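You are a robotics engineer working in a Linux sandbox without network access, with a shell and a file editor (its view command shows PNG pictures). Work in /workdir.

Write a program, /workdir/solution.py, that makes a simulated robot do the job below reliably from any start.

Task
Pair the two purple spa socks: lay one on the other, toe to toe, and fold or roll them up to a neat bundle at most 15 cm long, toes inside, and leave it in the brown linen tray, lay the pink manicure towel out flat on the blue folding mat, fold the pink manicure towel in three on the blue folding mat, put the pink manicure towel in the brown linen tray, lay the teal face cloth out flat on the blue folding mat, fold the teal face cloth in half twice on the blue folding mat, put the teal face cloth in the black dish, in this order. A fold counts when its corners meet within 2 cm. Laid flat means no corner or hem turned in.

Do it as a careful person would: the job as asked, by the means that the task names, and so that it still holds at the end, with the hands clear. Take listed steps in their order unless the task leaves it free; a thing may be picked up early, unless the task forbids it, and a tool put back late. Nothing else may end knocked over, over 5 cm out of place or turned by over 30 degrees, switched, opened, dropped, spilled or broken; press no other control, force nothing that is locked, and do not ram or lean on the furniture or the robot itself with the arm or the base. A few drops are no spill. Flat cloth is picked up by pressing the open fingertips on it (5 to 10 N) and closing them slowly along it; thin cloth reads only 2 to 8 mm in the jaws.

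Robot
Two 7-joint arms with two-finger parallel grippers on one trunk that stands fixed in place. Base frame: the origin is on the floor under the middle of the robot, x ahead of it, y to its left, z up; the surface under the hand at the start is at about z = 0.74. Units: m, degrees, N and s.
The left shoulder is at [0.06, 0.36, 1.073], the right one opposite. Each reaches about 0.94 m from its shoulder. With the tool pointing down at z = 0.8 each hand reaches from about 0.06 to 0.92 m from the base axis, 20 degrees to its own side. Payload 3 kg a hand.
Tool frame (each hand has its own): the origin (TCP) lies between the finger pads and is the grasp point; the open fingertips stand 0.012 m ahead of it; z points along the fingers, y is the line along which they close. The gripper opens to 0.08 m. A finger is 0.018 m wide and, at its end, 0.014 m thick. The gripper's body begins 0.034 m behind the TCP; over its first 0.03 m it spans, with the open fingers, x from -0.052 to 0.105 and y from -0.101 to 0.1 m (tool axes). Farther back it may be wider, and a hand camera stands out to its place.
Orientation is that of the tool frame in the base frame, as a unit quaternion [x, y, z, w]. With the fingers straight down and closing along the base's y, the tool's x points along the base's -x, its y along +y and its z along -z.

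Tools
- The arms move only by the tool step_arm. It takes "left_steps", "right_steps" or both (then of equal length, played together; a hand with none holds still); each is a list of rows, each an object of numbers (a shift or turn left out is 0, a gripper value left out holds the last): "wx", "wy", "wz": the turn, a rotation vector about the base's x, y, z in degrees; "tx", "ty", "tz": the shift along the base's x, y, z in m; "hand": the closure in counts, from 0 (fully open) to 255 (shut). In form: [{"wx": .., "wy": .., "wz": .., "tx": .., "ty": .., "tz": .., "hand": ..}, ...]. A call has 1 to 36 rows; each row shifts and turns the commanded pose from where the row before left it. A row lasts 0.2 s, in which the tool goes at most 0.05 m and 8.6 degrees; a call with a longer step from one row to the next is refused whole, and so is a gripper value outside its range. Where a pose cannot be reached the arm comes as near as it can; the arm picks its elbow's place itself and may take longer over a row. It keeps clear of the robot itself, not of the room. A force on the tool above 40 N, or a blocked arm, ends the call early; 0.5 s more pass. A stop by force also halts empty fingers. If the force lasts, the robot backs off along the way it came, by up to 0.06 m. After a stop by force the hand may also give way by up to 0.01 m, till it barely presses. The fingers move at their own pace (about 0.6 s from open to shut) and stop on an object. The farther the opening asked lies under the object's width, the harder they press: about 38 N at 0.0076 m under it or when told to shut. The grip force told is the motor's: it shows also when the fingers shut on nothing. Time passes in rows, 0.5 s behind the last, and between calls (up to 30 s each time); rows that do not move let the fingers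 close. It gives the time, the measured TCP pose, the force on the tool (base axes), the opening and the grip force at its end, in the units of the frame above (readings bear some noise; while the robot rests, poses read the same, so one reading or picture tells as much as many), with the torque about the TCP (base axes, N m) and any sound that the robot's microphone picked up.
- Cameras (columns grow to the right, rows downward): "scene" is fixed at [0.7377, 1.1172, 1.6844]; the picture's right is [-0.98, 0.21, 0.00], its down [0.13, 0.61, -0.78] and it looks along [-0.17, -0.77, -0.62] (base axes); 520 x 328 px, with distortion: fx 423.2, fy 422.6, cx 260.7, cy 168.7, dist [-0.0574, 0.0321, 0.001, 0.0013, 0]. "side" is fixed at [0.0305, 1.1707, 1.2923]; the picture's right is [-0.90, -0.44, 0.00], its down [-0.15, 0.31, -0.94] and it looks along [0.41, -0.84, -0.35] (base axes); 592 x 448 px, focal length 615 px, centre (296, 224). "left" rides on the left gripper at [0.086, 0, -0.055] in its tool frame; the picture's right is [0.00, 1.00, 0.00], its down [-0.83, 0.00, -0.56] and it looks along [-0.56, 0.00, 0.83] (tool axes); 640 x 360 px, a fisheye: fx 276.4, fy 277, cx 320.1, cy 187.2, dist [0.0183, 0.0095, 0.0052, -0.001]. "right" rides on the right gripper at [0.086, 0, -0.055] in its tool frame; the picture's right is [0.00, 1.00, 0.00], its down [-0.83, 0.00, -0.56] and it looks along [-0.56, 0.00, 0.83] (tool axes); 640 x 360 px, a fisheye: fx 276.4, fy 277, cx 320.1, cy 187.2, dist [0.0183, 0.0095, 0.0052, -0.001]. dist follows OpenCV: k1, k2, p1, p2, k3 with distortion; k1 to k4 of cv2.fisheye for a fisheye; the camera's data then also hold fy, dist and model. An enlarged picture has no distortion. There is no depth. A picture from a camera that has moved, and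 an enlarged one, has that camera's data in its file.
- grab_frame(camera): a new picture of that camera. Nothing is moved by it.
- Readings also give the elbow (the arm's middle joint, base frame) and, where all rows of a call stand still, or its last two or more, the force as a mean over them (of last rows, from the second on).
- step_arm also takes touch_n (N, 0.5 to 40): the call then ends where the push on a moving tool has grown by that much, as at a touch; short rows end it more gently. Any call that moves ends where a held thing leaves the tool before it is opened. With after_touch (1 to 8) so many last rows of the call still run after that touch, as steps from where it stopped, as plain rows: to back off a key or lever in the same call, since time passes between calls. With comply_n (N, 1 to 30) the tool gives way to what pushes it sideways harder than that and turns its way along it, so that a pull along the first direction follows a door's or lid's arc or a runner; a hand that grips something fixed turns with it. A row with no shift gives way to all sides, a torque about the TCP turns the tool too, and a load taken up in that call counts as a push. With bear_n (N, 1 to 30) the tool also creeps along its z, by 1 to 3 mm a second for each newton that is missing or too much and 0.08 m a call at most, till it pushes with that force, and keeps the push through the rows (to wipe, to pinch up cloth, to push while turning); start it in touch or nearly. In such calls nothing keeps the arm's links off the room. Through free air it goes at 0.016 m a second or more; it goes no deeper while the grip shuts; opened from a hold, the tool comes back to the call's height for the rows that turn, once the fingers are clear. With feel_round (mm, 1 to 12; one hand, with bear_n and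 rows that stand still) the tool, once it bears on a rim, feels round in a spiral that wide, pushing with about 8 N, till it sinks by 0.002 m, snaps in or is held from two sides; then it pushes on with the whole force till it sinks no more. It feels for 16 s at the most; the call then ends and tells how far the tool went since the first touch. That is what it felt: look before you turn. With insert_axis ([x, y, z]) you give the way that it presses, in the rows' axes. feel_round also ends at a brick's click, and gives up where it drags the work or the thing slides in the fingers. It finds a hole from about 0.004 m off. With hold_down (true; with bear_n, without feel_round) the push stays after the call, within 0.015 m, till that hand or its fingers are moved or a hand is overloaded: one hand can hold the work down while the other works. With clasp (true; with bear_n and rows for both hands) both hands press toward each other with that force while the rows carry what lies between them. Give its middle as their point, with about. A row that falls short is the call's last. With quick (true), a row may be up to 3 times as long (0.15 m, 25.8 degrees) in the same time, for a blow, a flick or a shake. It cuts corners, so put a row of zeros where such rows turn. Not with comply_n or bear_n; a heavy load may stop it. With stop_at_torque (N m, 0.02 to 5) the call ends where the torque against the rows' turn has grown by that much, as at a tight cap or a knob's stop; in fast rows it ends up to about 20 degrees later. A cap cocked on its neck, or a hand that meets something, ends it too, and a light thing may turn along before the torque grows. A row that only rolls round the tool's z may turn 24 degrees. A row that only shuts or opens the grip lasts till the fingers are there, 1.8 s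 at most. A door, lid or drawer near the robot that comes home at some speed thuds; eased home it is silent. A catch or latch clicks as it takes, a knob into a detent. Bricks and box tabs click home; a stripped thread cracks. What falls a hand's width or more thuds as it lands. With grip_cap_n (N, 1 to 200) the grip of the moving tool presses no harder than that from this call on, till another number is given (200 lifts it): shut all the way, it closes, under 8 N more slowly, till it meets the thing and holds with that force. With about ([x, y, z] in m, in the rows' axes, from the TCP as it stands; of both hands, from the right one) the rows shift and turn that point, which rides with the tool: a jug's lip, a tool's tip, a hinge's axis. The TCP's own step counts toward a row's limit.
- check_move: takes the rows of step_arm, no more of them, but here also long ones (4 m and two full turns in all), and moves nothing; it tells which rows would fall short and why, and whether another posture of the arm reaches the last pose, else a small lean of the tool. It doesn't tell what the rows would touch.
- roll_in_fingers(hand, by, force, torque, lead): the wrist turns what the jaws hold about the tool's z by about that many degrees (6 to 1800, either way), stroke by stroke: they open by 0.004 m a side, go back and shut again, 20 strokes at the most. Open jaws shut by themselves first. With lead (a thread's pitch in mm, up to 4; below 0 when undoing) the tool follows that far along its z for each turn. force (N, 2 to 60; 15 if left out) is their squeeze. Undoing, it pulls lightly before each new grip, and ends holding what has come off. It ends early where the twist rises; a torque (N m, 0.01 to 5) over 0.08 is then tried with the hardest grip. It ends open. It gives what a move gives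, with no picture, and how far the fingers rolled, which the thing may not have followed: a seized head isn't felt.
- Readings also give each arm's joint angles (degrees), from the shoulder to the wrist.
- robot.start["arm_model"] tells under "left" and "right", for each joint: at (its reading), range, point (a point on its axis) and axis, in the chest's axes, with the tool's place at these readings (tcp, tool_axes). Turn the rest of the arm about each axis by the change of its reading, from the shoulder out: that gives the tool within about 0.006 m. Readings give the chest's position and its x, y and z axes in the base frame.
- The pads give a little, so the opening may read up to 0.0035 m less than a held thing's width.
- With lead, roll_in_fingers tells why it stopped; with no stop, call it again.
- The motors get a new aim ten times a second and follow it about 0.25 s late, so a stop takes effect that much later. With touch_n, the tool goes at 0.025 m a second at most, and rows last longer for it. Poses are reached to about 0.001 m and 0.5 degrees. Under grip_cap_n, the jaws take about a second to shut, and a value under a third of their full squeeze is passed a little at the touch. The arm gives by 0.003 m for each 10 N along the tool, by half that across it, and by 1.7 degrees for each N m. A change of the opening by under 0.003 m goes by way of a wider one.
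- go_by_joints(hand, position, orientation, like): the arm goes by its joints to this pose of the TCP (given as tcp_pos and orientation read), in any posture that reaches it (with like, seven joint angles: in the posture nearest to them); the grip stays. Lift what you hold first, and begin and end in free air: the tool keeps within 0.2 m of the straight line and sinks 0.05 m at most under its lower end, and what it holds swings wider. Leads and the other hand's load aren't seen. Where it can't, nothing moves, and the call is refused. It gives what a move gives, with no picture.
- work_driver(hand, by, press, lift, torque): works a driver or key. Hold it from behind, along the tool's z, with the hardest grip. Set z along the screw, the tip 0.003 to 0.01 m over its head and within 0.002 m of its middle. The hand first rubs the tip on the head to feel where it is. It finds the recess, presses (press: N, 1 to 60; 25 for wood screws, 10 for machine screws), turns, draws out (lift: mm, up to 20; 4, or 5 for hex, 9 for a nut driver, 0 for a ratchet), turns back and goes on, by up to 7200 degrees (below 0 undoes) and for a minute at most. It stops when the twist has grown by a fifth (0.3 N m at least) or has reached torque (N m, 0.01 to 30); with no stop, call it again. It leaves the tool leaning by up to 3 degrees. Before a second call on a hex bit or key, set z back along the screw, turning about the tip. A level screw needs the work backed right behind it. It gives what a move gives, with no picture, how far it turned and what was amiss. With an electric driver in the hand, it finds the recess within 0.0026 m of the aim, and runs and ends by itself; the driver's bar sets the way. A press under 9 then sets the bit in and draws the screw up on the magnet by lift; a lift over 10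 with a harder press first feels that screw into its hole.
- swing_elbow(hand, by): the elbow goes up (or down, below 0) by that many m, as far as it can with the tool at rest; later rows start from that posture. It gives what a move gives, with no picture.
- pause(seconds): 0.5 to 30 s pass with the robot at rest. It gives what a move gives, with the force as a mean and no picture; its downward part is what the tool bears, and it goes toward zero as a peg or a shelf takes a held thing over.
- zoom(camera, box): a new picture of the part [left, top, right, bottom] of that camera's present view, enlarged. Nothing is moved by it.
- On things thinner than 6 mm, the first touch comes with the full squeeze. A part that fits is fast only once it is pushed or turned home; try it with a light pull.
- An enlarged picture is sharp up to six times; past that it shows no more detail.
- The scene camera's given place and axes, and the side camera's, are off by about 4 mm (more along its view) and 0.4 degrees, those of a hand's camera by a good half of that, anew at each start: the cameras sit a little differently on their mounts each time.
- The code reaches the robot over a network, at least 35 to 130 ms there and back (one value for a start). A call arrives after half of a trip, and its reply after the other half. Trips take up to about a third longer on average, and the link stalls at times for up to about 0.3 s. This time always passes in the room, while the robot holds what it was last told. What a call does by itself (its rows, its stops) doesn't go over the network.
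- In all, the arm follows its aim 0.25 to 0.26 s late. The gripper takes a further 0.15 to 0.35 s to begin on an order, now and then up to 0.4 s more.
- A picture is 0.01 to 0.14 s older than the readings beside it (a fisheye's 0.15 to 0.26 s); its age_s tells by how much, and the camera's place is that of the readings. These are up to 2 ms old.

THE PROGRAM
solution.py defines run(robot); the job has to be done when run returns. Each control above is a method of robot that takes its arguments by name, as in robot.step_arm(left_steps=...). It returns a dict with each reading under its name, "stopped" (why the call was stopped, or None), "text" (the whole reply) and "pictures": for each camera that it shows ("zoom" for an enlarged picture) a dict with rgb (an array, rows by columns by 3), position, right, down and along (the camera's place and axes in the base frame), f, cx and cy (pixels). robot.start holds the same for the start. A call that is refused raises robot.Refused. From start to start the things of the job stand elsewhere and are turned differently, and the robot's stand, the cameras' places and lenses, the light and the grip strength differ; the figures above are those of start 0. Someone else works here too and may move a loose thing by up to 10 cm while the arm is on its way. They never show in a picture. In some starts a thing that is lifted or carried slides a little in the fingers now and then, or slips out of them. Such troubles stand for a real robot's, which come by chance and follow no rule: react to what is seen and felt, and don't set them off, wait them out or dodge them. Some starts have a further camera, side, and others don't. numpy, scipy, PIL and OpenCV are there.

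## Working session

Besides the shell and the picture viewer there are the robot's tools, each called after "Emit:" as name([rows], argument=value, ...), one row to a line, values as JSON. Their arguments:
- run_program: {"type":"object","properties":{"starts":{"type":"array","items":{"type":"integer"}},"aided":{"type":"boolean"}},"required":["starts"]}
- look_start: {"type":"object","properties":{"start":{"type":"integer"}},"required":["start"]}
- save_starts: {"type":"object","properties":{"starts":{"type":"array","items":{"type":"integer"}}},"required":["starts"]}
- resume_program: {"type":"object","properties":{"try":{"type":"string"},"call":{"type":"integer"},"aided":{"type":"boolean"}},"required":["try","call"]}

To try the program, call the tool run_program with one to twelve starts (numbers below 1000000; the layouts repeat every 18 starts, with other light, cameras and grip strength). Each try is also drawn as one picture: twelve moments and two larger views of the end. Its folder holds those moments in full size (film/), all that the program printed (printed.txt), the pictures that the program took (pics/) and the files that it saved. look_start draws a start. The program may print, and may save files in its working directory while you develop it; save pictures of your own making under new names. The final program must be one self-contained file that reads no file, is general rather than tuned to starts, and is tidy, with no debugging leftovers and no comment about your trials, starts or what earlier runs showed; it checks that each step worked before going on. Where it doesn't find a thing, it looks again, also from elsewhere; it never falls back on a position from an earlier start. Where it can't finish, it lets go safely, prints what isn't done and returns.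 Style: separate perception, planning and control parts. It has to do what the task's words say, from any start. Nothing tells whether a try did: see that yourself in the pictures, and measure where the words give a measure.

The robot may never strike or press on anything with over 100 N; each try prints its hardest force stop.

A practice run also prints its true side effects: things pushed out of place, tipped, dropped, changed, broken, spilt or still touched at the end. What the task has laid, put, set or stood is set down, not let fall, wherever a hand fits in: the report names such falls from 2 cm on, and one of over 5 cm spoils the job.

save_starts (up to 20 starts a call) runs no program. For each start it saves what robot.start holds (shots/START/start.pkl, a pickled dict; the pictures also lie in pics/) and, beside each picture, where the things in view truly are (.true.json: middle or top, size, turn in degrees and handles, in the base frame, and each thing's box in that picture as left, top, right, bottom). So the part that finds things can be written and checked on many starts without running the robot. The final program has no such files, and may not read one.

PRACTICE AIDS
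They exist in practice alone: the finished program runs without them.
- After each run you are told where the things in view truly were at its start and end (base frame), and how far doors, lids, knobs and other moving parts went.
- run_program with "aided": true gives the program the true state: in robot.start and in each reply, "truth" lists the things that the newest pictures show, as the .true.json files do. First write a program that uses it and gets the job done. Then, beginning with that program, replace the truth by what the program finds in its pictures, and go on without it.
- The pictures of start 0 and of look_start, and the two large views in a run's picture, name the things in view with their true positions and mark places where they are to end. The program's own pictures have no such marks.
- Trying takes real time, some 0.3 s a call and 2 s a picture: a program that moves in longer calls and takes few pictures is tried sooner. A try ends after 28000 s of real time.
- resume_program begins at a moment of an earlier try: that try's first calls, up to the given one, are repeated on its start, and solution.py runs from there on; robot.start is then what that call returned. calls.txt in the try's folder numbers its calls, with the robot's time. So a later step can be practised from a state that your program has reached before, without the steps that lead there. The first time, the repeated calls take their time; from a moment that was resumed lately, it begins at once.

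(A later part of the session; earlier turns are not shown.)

```bash
cd /workdir; sed -n 420,900p solution.py
```

```text
        heights = cv2.medianBlur(heights, 5)[self.shape.mask > 0][:, None]
        return np.c_[self.true_place(self.shape.points, heights), heights]


def stereo_heights(grid, z, eyes, patterns, levels):
    """For each cell of the first view, the level at which the second view agrees with it best."""
    def blur(a):
        return cv2.GaussianBlur(a, (0, 0), 3.0)

    costs = []
    for level in levels:
        first, second = ((eye[2] - level) / (eye[2] - z) for eye in eyes)
        a, b = (grid.to_cell(eye[:2]) for eye in eyes)
        shift = b + (a * (1 - first) - b) / second
        warp = np.float32([[first / second, 0, shift[0]], [0, first / second, shift[1]]])
        moved = cv2.warpAffine(patterns[1], warp, grid.shape[::-1], flags=cv2.INTER_LINEAR | cv2.WARP_INVERSE_MAP)
        costs.append(blur((patterns[0] - moved) ** 2) / (blur(patterns[0] ** 2 + moved ** 2) + 1e-4))
    costs = np.array(costs)
    best = np.clip(costs.argmin(0), 1, len(levels) - 2)
    below, here, above = (np.take_along_axis(costs, (best + k)[None], 0)[0] for k in (-1, 0, 1))
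    between = np.clip(0.5 * (below - above) / (below + above - 2 * here + 1e-6), -1, 1)
    return np.where(here < 0.45, levels[best] + between * (levels[1] - levels[0]), np.nan)


def see_cloths(pictures, grid, z, colour):
    """The cloths of that colour in two pictures, the largest first."""
    views = [rectify(picture, grid, z) for picture in pictures]
    masks = [colour_mask(rgb, colour) & seen for rgb, seen in views]
    eyes = [picture["position"] for picture in pictures]
    patterns = [grain(rgb, mask) for (rgb, _), mask in zip(views, masks)]
    heights = stereo_heights(grid, z, eyes, patterns, np.arange(TABLE_Z - 0.008, TABLE_Z + 0.08, 0.002))
    return [Cloth(shape, views[0][0], eyes[0], z, np.where(shape.mask, heights, np.nan), is_whole(shape, views[0][1]))
            for shape in blobs(masks[0], grid, 0.002)]


@dataclass
class Corner:
    """A point of the outline that may be a corner of the cloth."""
    point: np.ndarray
    on_map: np.ndarray
    edges: tuple        # unit vectors along the outline, ahead and behind
    angle: float
    height: float
    likeness: float     # 0 to 1: square, sharp, straight-edged and lying low

    @property
    def inward(self):
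        return unit(self.edges[0] + self.edges[1])


def fit_line(points):
    middle = points.mean(0)
    _, spread, axes = np.linalg.svd(points - middle, full_matrices=False)
    along = axes[0] * np.sign(axes[0] @ (points[-1] - points[0]))
    return middle, along, spread[1] / np.sqrt(len(points))


def meet(p, u, q, v):
    return p + u * cross(q - p, v) / cross(u, v)


def turn_between(a, b):
    return np.degrees(np.arctan2(cross(a, b), (a * b).sum(-1)))


def find_corners(cloth):
    """The jutting points of a cloth's outline, rated by how much they look like its corners."""
    outline = cloth.shape.outline
    count = len(outline)
    angles = turn_between(np.roll(outline, -14, 0) - outline, np.roll(outline, 14, 0) - outline) % 360
    corners, taken = [], []
    for i in np.argsort(angles):
        if angles[i] > 140:
            break
        if any(min(abs(i - j), count - abs(i - j)) < 18 for j in taken):
            continue
        taken.append(i)
        (p, u, bend_u), (q, v, bend_v) = (fit_line(outline[(i + sign * np.arange(4, 24)) % count]) for sign in (1, -1))
        angle = turn_between(u, v) % 360
        if not 5 < angle < 160:
            continue
        tip = meet(p, u, q, v)
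        blunt = np.linalg.norm(outline - tip, axis=1).min()
        point = tip if blunt < 0.004 else outline[i]
        height = cloth.height_near(point + 0.014 * unit(u + v))
        doubt = (((angle - 93) / 14) ** 2 + (max(0, blunt - 0.0012) / 0.0015) ** 2
                 + ((bend_u + bend_v) / 0.0012) ** 2 + min(2.0, (max(0, height - MAT_Z - 0.009) / 0.010) ** 2))
        corners.append(Corner(cloth.true_place(point, height), point, (u, v), angle, height, float(np.exp(-doubt / 2))))
    return corners


@dataclass
class Outline:
    """A four-sided cloth: its corners in turn, and how far the outline strays from them."""
    corners: np.ndarray
    stray: float

    @property
    def sides(self):
        return np.linalg.norm(np.roll(self.corners, -1, 0) - self.corners, axis=1)

    @property
    def middle(self):
        return self.corners.mean(0)

    def outward_at(self, k):
        """The way that a corner points."""
        return unit(sum(unit(self.corners[k] - self.corners[(k + step) % 4]) for step in (-1, 1)))

    def facing(self, way):
        """The corners, beginning with the two that end the side which faces that way."""
        outward = (self.corners + np.roll(self.corners, -1, 0)) / 2 - self.middle
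        return np.roll(self.corners, -int(np.argmax([unit(o) @ way for o in outward])), 0)


def gap_to_side(points, a, b):
    share = np.clip((points - a) @ (b - a) / ((b - a) @ (b - a)), 0, 1)
    return np.linalg.norm(points - a - share[:, None] * (b - a), axis=1), share


def fit_outline(shape):
    """The four straight sides that follow a shape's outline best."""
    points = shape.outline
    corners = shape.box if cross(shape.box[1] - shape.box[0], shape.box[2] - shape.box[1]) > 0 else shape.box[::-1]
    for _ in range(3):
        gaps, shares = map(np.array, zip(*(gap_to_side(points, corners[i], corners[(i + 1) % 4]) for i in range(4))))
        lines = []
        for i in range(4):
            own = points[(gaps.argmin(0) == i) & (np.abs(shares[i] - 0.5) < 0.44)]
            if len(own) < 20:
                return Outline(corners, 1.0)
            lines.append(fit_line(own)[:2])
        if any(abs(cross(lines[i - 1][1], lines[i][1])) < 0.5 for i in range(4)):
            return Outline(corners, 1.0)
        corners = np.array([meet(*lines[i - 1], *lines[i]) for i in range(4)])
    missing = max(np.linalg.norm(points - corner, axis=1).min() for corner in corners)
    return Outline(corners, float(max(gaps.min(0).max(), 0.7 * missing)))


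def is_flat(cloth, linen):
    """Whether a cloth lies spread to its full size, with no ridge and no corner or hem turned in."""
    outline = cloth.outline
    sharp = [corner.on_map for corner in find_corners(cloth) if corner.likeness > 0.15]
    return (cloth.shape.area > 0.96 * linen.area and outline.stray < 0.0105 and cloth.ridge < 0.008
            and all(any(dist(corner, point) < 0.015 for point in sharp) for corner in outline.corners))


def lies_square(shape, linen, mat):
    """Whether a cloth's sides, and its length if it has one, run like those of the mat."""
    return (shape.side_towards(mat.axis)[0] @ mat.axis > 0.95
            and (linen.length == linen.width or abs(shape.axis @ mat.axis) > 0.9))


class Weave:
    """The pattern of a cloth as it lay flat. It shows mirrored on a flap that is turned over,
    which tells where the flap's corners lie even if no edge shows."""

    PATCH = 21      # half the side of the patch that is looked for, in cells
    INSETS = ((0.027, 0.027), (0.03, 0.048), (0.05, 0.03))

    def __init__(self, cloth):
        self.grid, self.outline, self.pattern = cloth.shape.grid, cloth.outline, grain(cloth.rgb, cloth.shape.mask)

    def flap_ends(self, cloth, way, share, guesses):
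        """Where the ends of that share of the hem which faced that way lie now, or None if they don't show.
        At a corner only the nearest patch counts, so that one which is turned in is not taken for lying flat."""
        a, b = self.outline.facing(way)[:2]
        along, now_along = unit(b - a), unit(guesses[1] - guesses[0])
        mirror = np.c_[now_along, -perp(now_along)] @ np.array([along, perp(along)])
        ends = []
        for end, sign, guess in zip((a, a + (b - a) * share), (1, -1), guesses):
            insets = self.INSETS if sign < 0 and share < 1 else self.INSETS[:1]
            found = (self._find(cloth, end, sign * along * aside + perp(along) * deep, mirror, guess)
                     for aside, deep in insets)
            ends.append(next((place for place in found if place is not None), None))
        return None if any(end is None for end in ends) else np.array(ends)

    def _find(self, cloth, point, inset, mirror, guess):
        """Where a point of the flat cloth lies now, told by the patch that far inside it."""
        grid, n = cloth.shape.grid, self.PATCH
        pattern, expected = grain(cloth.rgb, cloth.shape.mask), guess + mirror @ inset
        scale = (cloth.eye[2] - cloth.z) / (cloth.eye[2] - cloth.height_near(expected, 0.02))
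        offsets = (np.moveaxis(np.indices((2 * n + 1, 2 * n + 1)), 0, -1) - n) * grid.cell
        possible = ((np.linalg.norm(grid.points(0)[..., :2] - expected, axis=2) < 0.06)
                    & (cv2.blur(cloth.shape.mask.astype(np.float32), (2 * n, 2 * n)) > 0.8))[n:-n, n:-n]
        matches = []
        for angle in range(-15, 16, 3):
            warp = scale * np.c_[turned(mirror[:, 0], angle), turned(mirror[:, 1], angle)]
            cells = self.grid.to_cell(point + inset + offsets @ np.linalg.inv(warp).T).astype(np.float32)
            patch = cv2.remap(self.pattern, cells[..., 0], cells[..., 1], cv2.INTER_LINEAR)
            _, score, _, cell = cv2.minMaxLoc(cv2.matchTemplate(pattern, patch, cv2.TM_CCOEFF_NORMED) * possible)
            matches.append((score, grid.to_world(np.add(cell, n)), warp))
        score, place, warp = max(matches, key=lambda match: match[0])
        return cloth.true_place(place - warp @ inset, cloth.height_near(place, 0.015)) if score > 0.43 else None


@dataclass
class Sock:
    """A sock lying stretched out: three points of its middle line."""
    toe: np.ndarray
    heel: np.ndarray
    cuff: np.ndarray
    shape: Shape

    @property
    def foot(self):
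        return unit(self.toe - self.heel)

    @property
    def leg(self):
        return unit(self.cuff - self.heel)

    @property
    def bend(self):
        """Which way the sock bends, +1 or -1; it changes when the sock is turned over."""
        return np.sign(cross(self.foot, self.leg))

    @property
    def heel_side(self):
        return -unit(self.foot + self.leg)

    def lies_like(self, other):
        return self.bend == other.bend and self.foot @ other.foot > 0.85 and dist(self.heel, other.heel) < 0.25


def fit_sock(shape):
    """The sock that a shape shows: a straight foot with a round end and a straight leg with a square one, or None."""
    if not 0.30 < shape.length < 0.42:
        return None
    points = shape.points
    tips = shape.outline[::4]
    spans = np.linalg.norm(tips[:, None] - tips[None], axis=2)
    a, b = tips[list(np.unravel_index(spans.argmax(), spans.shape))]
    share = (points - a) @ (b - a) / spans.max() ** 2
    limbs = []
    for shares in (np.arange(0.40, 0.17, -0.02), np.arange(0.60, 0.83, 0.02)):
        middles = np.array([points[np.abs(share - s) < 0.01].mean(0) for s in shares])
        limbs.append(fit_line(middles))
    if max(limb[2] for limb in limbs) > 0.004 or not 20 < abs(turn_between(limbs[0][1], -limbs[1][1])) < 80:
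        return None
    heel = meet(*limbs[0][:2], *limbs[1][:2])
    ends, taper = [], []
    for _, along, _ in limbs:
        run = (points - heel) @ along
        ends.append(heel + along * np.percentile(run, 99.8))
        last, before = (np.count_nonzero(np.abs(run - run.max() + d) < 0.008) for d in (0.012, 0.06))
        taper.append(last / max(before, 1))
    toe = int(np.argmin(taper))
    if max(taper) < max(0.75, min(taper) + 0.12) or min(dist(heel, end) for end in ends) < 0.13:
        return None
    return Sock(ends[toe], heel, ends[1 - toe], shape)


def part_beside(shapes, base):
    """The largest part of these shapes that lies beside the sock base, or None."""
    grid = shapes[0].grid
    covered = cv2.dilate(grid.mark(base.shape.points), disc(12))
    parts = blobs(sum(shape.mask for shape in shapes) > covered, grid, 0.0004)
    return parts[0] if parts else None


def covers(shapes, base):
    """Whether the shapes still take up the place of the sock base."""
    return shapes[0].grid.sample(sum(shape.mask for shape in shapes), base.shape.points).mean() > 0.9


def ends_along(cloth, way):
    """The two ends of a cloth, on the line that runs that way through its middle."""
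    middle = cloth.shape.middle
    return [middle + way * run for run in np.percentile((cloth.surface[:, :2] - middle) @ way, [0.1, 99.9])]


def loose_end(shape, away_from):
    """The tip of a shape that lies farthest from a point, and the way it points."""
    points = shape.points
    gaps = np.linalg.norm(points - points[np.argmax(np.linalg.norm(points - away_from, axis=1))], axis=1)
    near, far = (points[np.abs(gaps - min(gap, share * gaps.max())) < 0.01].mean(0)
                 for gap, share in ((0.05, 0.4), (0.09, 0.9)))
    outward = unit(near - far)
    return near + outward * ((points[gaps < 0.07] - near) @ outward).max(), outward
# ======================================================================== planning

ROW_TIME = 0.2
LONGEST_STRETCH = 0.695
SHORTEST_STRETCH = 0.255
NARROWEST_SPAN = 0.178      # between the two hands
TRAVEL_Z = 0.87             # the hands pass over everything on the table at this height
LAYER = 0.0035              # one thickness of cloth
FLOOR_Z = TABLE_Z + 0.004   # the inside of the tray and of the dish
RIM = 0.008                 # the thickness of their walls
YAW_MIDDLE = {"left": -75.0, "right": 75.0}     # the middle of each wrist's range


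@dataclass(frozen=True, eq=False)
class Pose:
    """A hand's place. Yaw is where its back faces (the camera is on the opposite side) and
    the jaws close across that; pitch swings the fingers that way and roll to the left of it."""
    position: np.ndarray
    yaw: float = 0.0
    pitch: float = 0.0
    roll: float = 0.0

    @property
    def rotation(self):
        return (Rotation.from_euler("ZYX", [self.yaw, -self.pitch, self.roll], degrees=True)
                * Rotation.from_quat([0, 1, 0, 0]))

    @staticmethod
    def of(position, rotation, hand):
        yaw, pitch, roll = (rotation * Rotation.from_quat([0, 1, 0, 0])).as_euler("ZYX", degrees=True)
        return Pose(position, wrap(yaw, YAW_MIDDLE[hand]), -pitch, roll)

    @property
    def xy(self):
        return self.position[:2]

    def shifted(self, by):
        return replace(self, position=self.position + by)

    def raised(self, by):
        return self.shifted([0, 0, by])

    def at_height(self, z):
        return replace(self, position=at(self.position, z))

    def moved_to(self, xy, z=None):
        return replace(self, position=at(xy, self.position[2] if z is None else z))

    def rolled(self, way, by):
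        """The pose with the fingers swung along the jaws' line, to the side that lies that way."""
        return replace(self, roll=self.roll + by * np.sign(perp(direction(self.yaw)) @ way))

    def as_vector(self):
        return np.r_[self.position, self.yaw, self.pitch, self.roll]

    def towards(self, other, share):
        v = self.as_vector() + share * (other.as_vector() - self.as_vector())
        return Pose(v[:3], *v[3:])


def interpolate(paths, step, turn=8.2):
    """Cut the hands' paths into equally many rows that keep to the step limits."""
    count = max(len(path) for path in paths.values())
    ways = {hand: np.array([p.as_vector() for p in path + path[-1:] * (count - len(path))])
            for hand, path in paths.items()}
    effort = np.full(count - 1, 1e-6)
    for way in ways.values():
        legs = np.diff(way, axis=0)
        effort = np.maximum.reduce([effort, np.linalg.norm(legs[:, :3], axis=1) / step,
                                    np.linalg.norm(legs[:, 3:], axis=1) / turn])
    run = np.r_[0, np.cumsum(effort)]
    marks = np.linspace(0, run[-1], int(np.ceil(run[-1])) + 1)[1:]
    return {hand: [Pose(v[:3], *v[3:]) for v in np.array([np.interp(marks, run, column) for column in way.T]).T]
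            for hand, way in ways.items()}


def rest_pose(hand, busy=None):
    """Where a hand waits, well aside of the pose at which the other one is busy."""
    aside = 0.46 if busy is None else max(0.46, SIDE[hand] * busy.position[1] + 0.3)
    return Pose(np.array([0.42, aside * SIDE[hand], 1.08]), -30 * SIDE[hand])


def stretch(hand, pose):
    """How far the wrist has to be from the shoulder for this pose."""
    along = pose.rotation.apply([0, 0, 1])
    flange = pose.position - 0.207 * along - SHOULDER[hand]
    axial = flange @ along
    return float(np.hypot(axial, np.linalg.norm(flange - axial * along) - 0.088))


def within_reach(hand, pose, low_roll=14.0):
    """The pose, with the fingers leaning away from the shoulder or towards it as far as it takes to
    reach it. Near the table they roll by low_roll at most; with 0 they keep their roll. A hand that
    leans away from the other one keeps most of that lean."""
    away, most_back = direction(heading(pose.position - SHOULDER[hand]) - pose.yaw), 6
    if stretch(hand, pose) < SHORTEST_STRETCH:
        away, most_back = -away, 6 if pose.pitch > 2 else 22
        if not low_roll:
            away[0] = np.copysign(max(abs(away[0]), 0.5), away[0])
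    most_pitch = max(pose.pitch, np.interp(pose.position[2], [0.78, TRAVEL_Z], [25, 50]))
    most_roll = max(abs(pose.roll), np.interp(pose.position[2], [0.78, TRAVEL_Z], [low_roll, 30]))
    for lean in np.arange(0, 48, 1.5):
        leaning = replace(pose, pitch=min(pose.pitch + max(lean * away[0], -most_back), most_pitch),
                          roll=float(np.clip(pose.roll + lean * away[1] * (low_roll > 0), -most_roll, most_roll)))
        if SHORTEST_STRETCH <= stretch(hand, leaning) <= LONGEST_STRETCH:
            break
    return leaning


def can_reach(hand, pose):
    return 0.215 < stretch(hand, pose) < LONGEST_STRETCH + 0.005


def clears_wall(pose, mat):
    """Whether the gripper's body keeps off the wall behind the table."""
    body = [(x, y, z) for x in (-0.052, 0.105) for y in (-0.101, 0.101) for z in (-0.034, -0.12)]
    return (pose.position + pose.rotation.apply(body))[:, 0].max() < mat.centre[0] + WALL_BEHIND_MAT - 0.01


def hover(poses, height=0.06):
    return {hand: within_reach(hand, pose.raised(height)) for hand, pose in poses.items()}


def view_poses(hand, target, height, baseline=0.10):
    """Two poses side by side from which a hand's camera looks down on a place past its fingers."""
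    for back in np.arange(0, 0.5, 0.02):
        tilted = Pose(np.zeros(3), 0.0, np.degrees(np.arctan2(back, height)) - 22)
        camera = at(target - X * back, TABLE_Z + height) - tilted.rotation.apply(CAMERA_IN_TOOL)
        poses = [replace(tilted, position=camera + [0, y * SIDE[hand], 0]) for y in (baseline, 0)]
        if all(stretch(hand, pose) <= LONGEST_STRETCH for pose in poses):
            break
    return poses


def nearer_hand(xy):
    return "left" if xy[1] > 0 else "right"


def yaw_for_closing(hand, closing, turn=0.0):
    """The yaw at which the jaws close along a direction, with room for the wrist to turn by that much."""
    return wrap(heading(closing) + 90, (0.8 if abs(turn) > 60 else 0.5) * YAW_MIDDLE[hand] - turn / 2, 180)


@dataclass(frozen=True, eq=False)
class Grip:
    """Where to pinch. The inner finger stays at point while the outer one, which starts an opening
    away in the direction outward, gathers the cloth against it. Scoop leans the outer finger lower;
    to get under a stack of layers it has to stay lower by the stack's height all the way."""
    point: np.ndarray
    outward: np.ndarray
    height: float
    opening: float
    scoop: float = 0.0
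    stack: float = 0.0
    force: float = 7.0      # with which the fingertips press on the cloth

    @staticmethod
    def at_edge(edge, outward, height, opening, scoop=3.0, stack=0.0):
        """The grip whose outer finger comes down just outside a point of an edge."""
        return Grip(edge - outward * (opening - 0.005), outward, height, opening, scoop, stack, 9.0 if stack else 7.0)

    def clears(self, container):
        """Whether the fingers keep off a container's rim, and the gripper's body too where it leans over."""
        line = self.point + np.outer(np.linspace(-0.007, self.opening + (0.08 if self.stack else 0.007), 20), self.outward)
        return np.abs(container.clearance(line) - RIM / 2).min() > 0.018

    def pose(self, hand, yaw, pitch=0.0):
        place = at(self.point + self.outward * self.opening / 2, self.height + FINGERTIP + 0.006)
        poses = [within_reach(hand, Pose(place, yaw, pitch).rolled(-self.outward, scoop), 0.0)
                 for scoop in (self.scoop, 0.0, 4.0, -4.0)]
        return next((pose for pose in poses if can_reach(hand, pose)), poses[0])

    def pose_for(self, hand, turn=0.0):
        return self.pose(hand, yaw_for_closing(hand, self.outward, turn))

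    def closing(self, start, opening):
        """The poses and openings through which a hand shuts. On a stack it leans over about its inner fingertip."""
        if not self.stack:
            shares = np.linspace(0, 1, int(self.opening / 0.008) + 1)[1:]
            return [(start.shifted(at(-self.outward * share * (opening - 0.004) / 2, 0)), opening * (1 - share))
                    for share in shares]
        inner = -np.sign(start.rotation.apply([0, 1, 0]) @ at(self.outward, 0))
        pivot, stages = start.position + start.rotation.apply([0, inner * opening / 2, FINGERTIP]), []
        for width in np.linspace(opening, 0.012, 11)[1:]:
            lean = min(20.0, np.degrees(np.arcsin(self.stack / (width + FINGER_THICKNESS))))
            pose = start.rolled(-self.outward, max(0.0, lean - abs(start.roll)))
            stages.append((replace(pose, position=pivot - pose.rotation.apply([0, inner * width / 2, FINGERTIP])), width))
        return stages + [(stages[-1][0], 0.0)]


def corner_grip(cloth, corner, outward, opening):
    """The grip nearest a corner that has cloth all the way from the inner finger to the outer one."""
    steps = np.arange(-0.09, 0.091, 0.002)
    offsets = np.array(np.meshgrid(steps, steps)).reshape(2, -1).T
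    middles = corner.on_map + offsets[np.argsort(np.linalg.norm(offsets, axis=1))]
    spots = [outward * a + perp(outward) * b
             for a in (-opening / 2 - 0.009, 0, opening / 2 - 0.008) for b in (-0.009, 0.009)]
    middle = middles[np.argmax(sum(cloth.shape.grid.sample(cloth.shape.mask, middles + spot) for spot in spots))]
    heights = [cloth.height_near(middle + outward * a * (opening / 2 + 0.007)) for a in (-1, 0, 1)]
    point = cloth.true_place(middle, np.median(heights)) - outward * opening / 2
    scoop = float(np.interp(heights[0] - heights[2], [0.003, 0.018], [0, 8]))
```

```bash
cd /workdir; python3 - <<'E'
from PIL import Image, ImageDraw
for name,ss in (("a",[90,91,92,93]),("b",[94,95,96,97]),("c",[98,100,101])):
    W=Image.new("RGB",(1280,400*len(ss)))
    for i,s in enumerate(ss):
        im=Image.open(f"runs/022_start{s}/film.png").crop((0,600,1280,1000)); ImageDraw.Draw(im).text((645,3),str(s),fill="white"); W.paste(im,(0,400*i))
    W.save(f"v/{name}.png")
E
```

```text
(no output)
```

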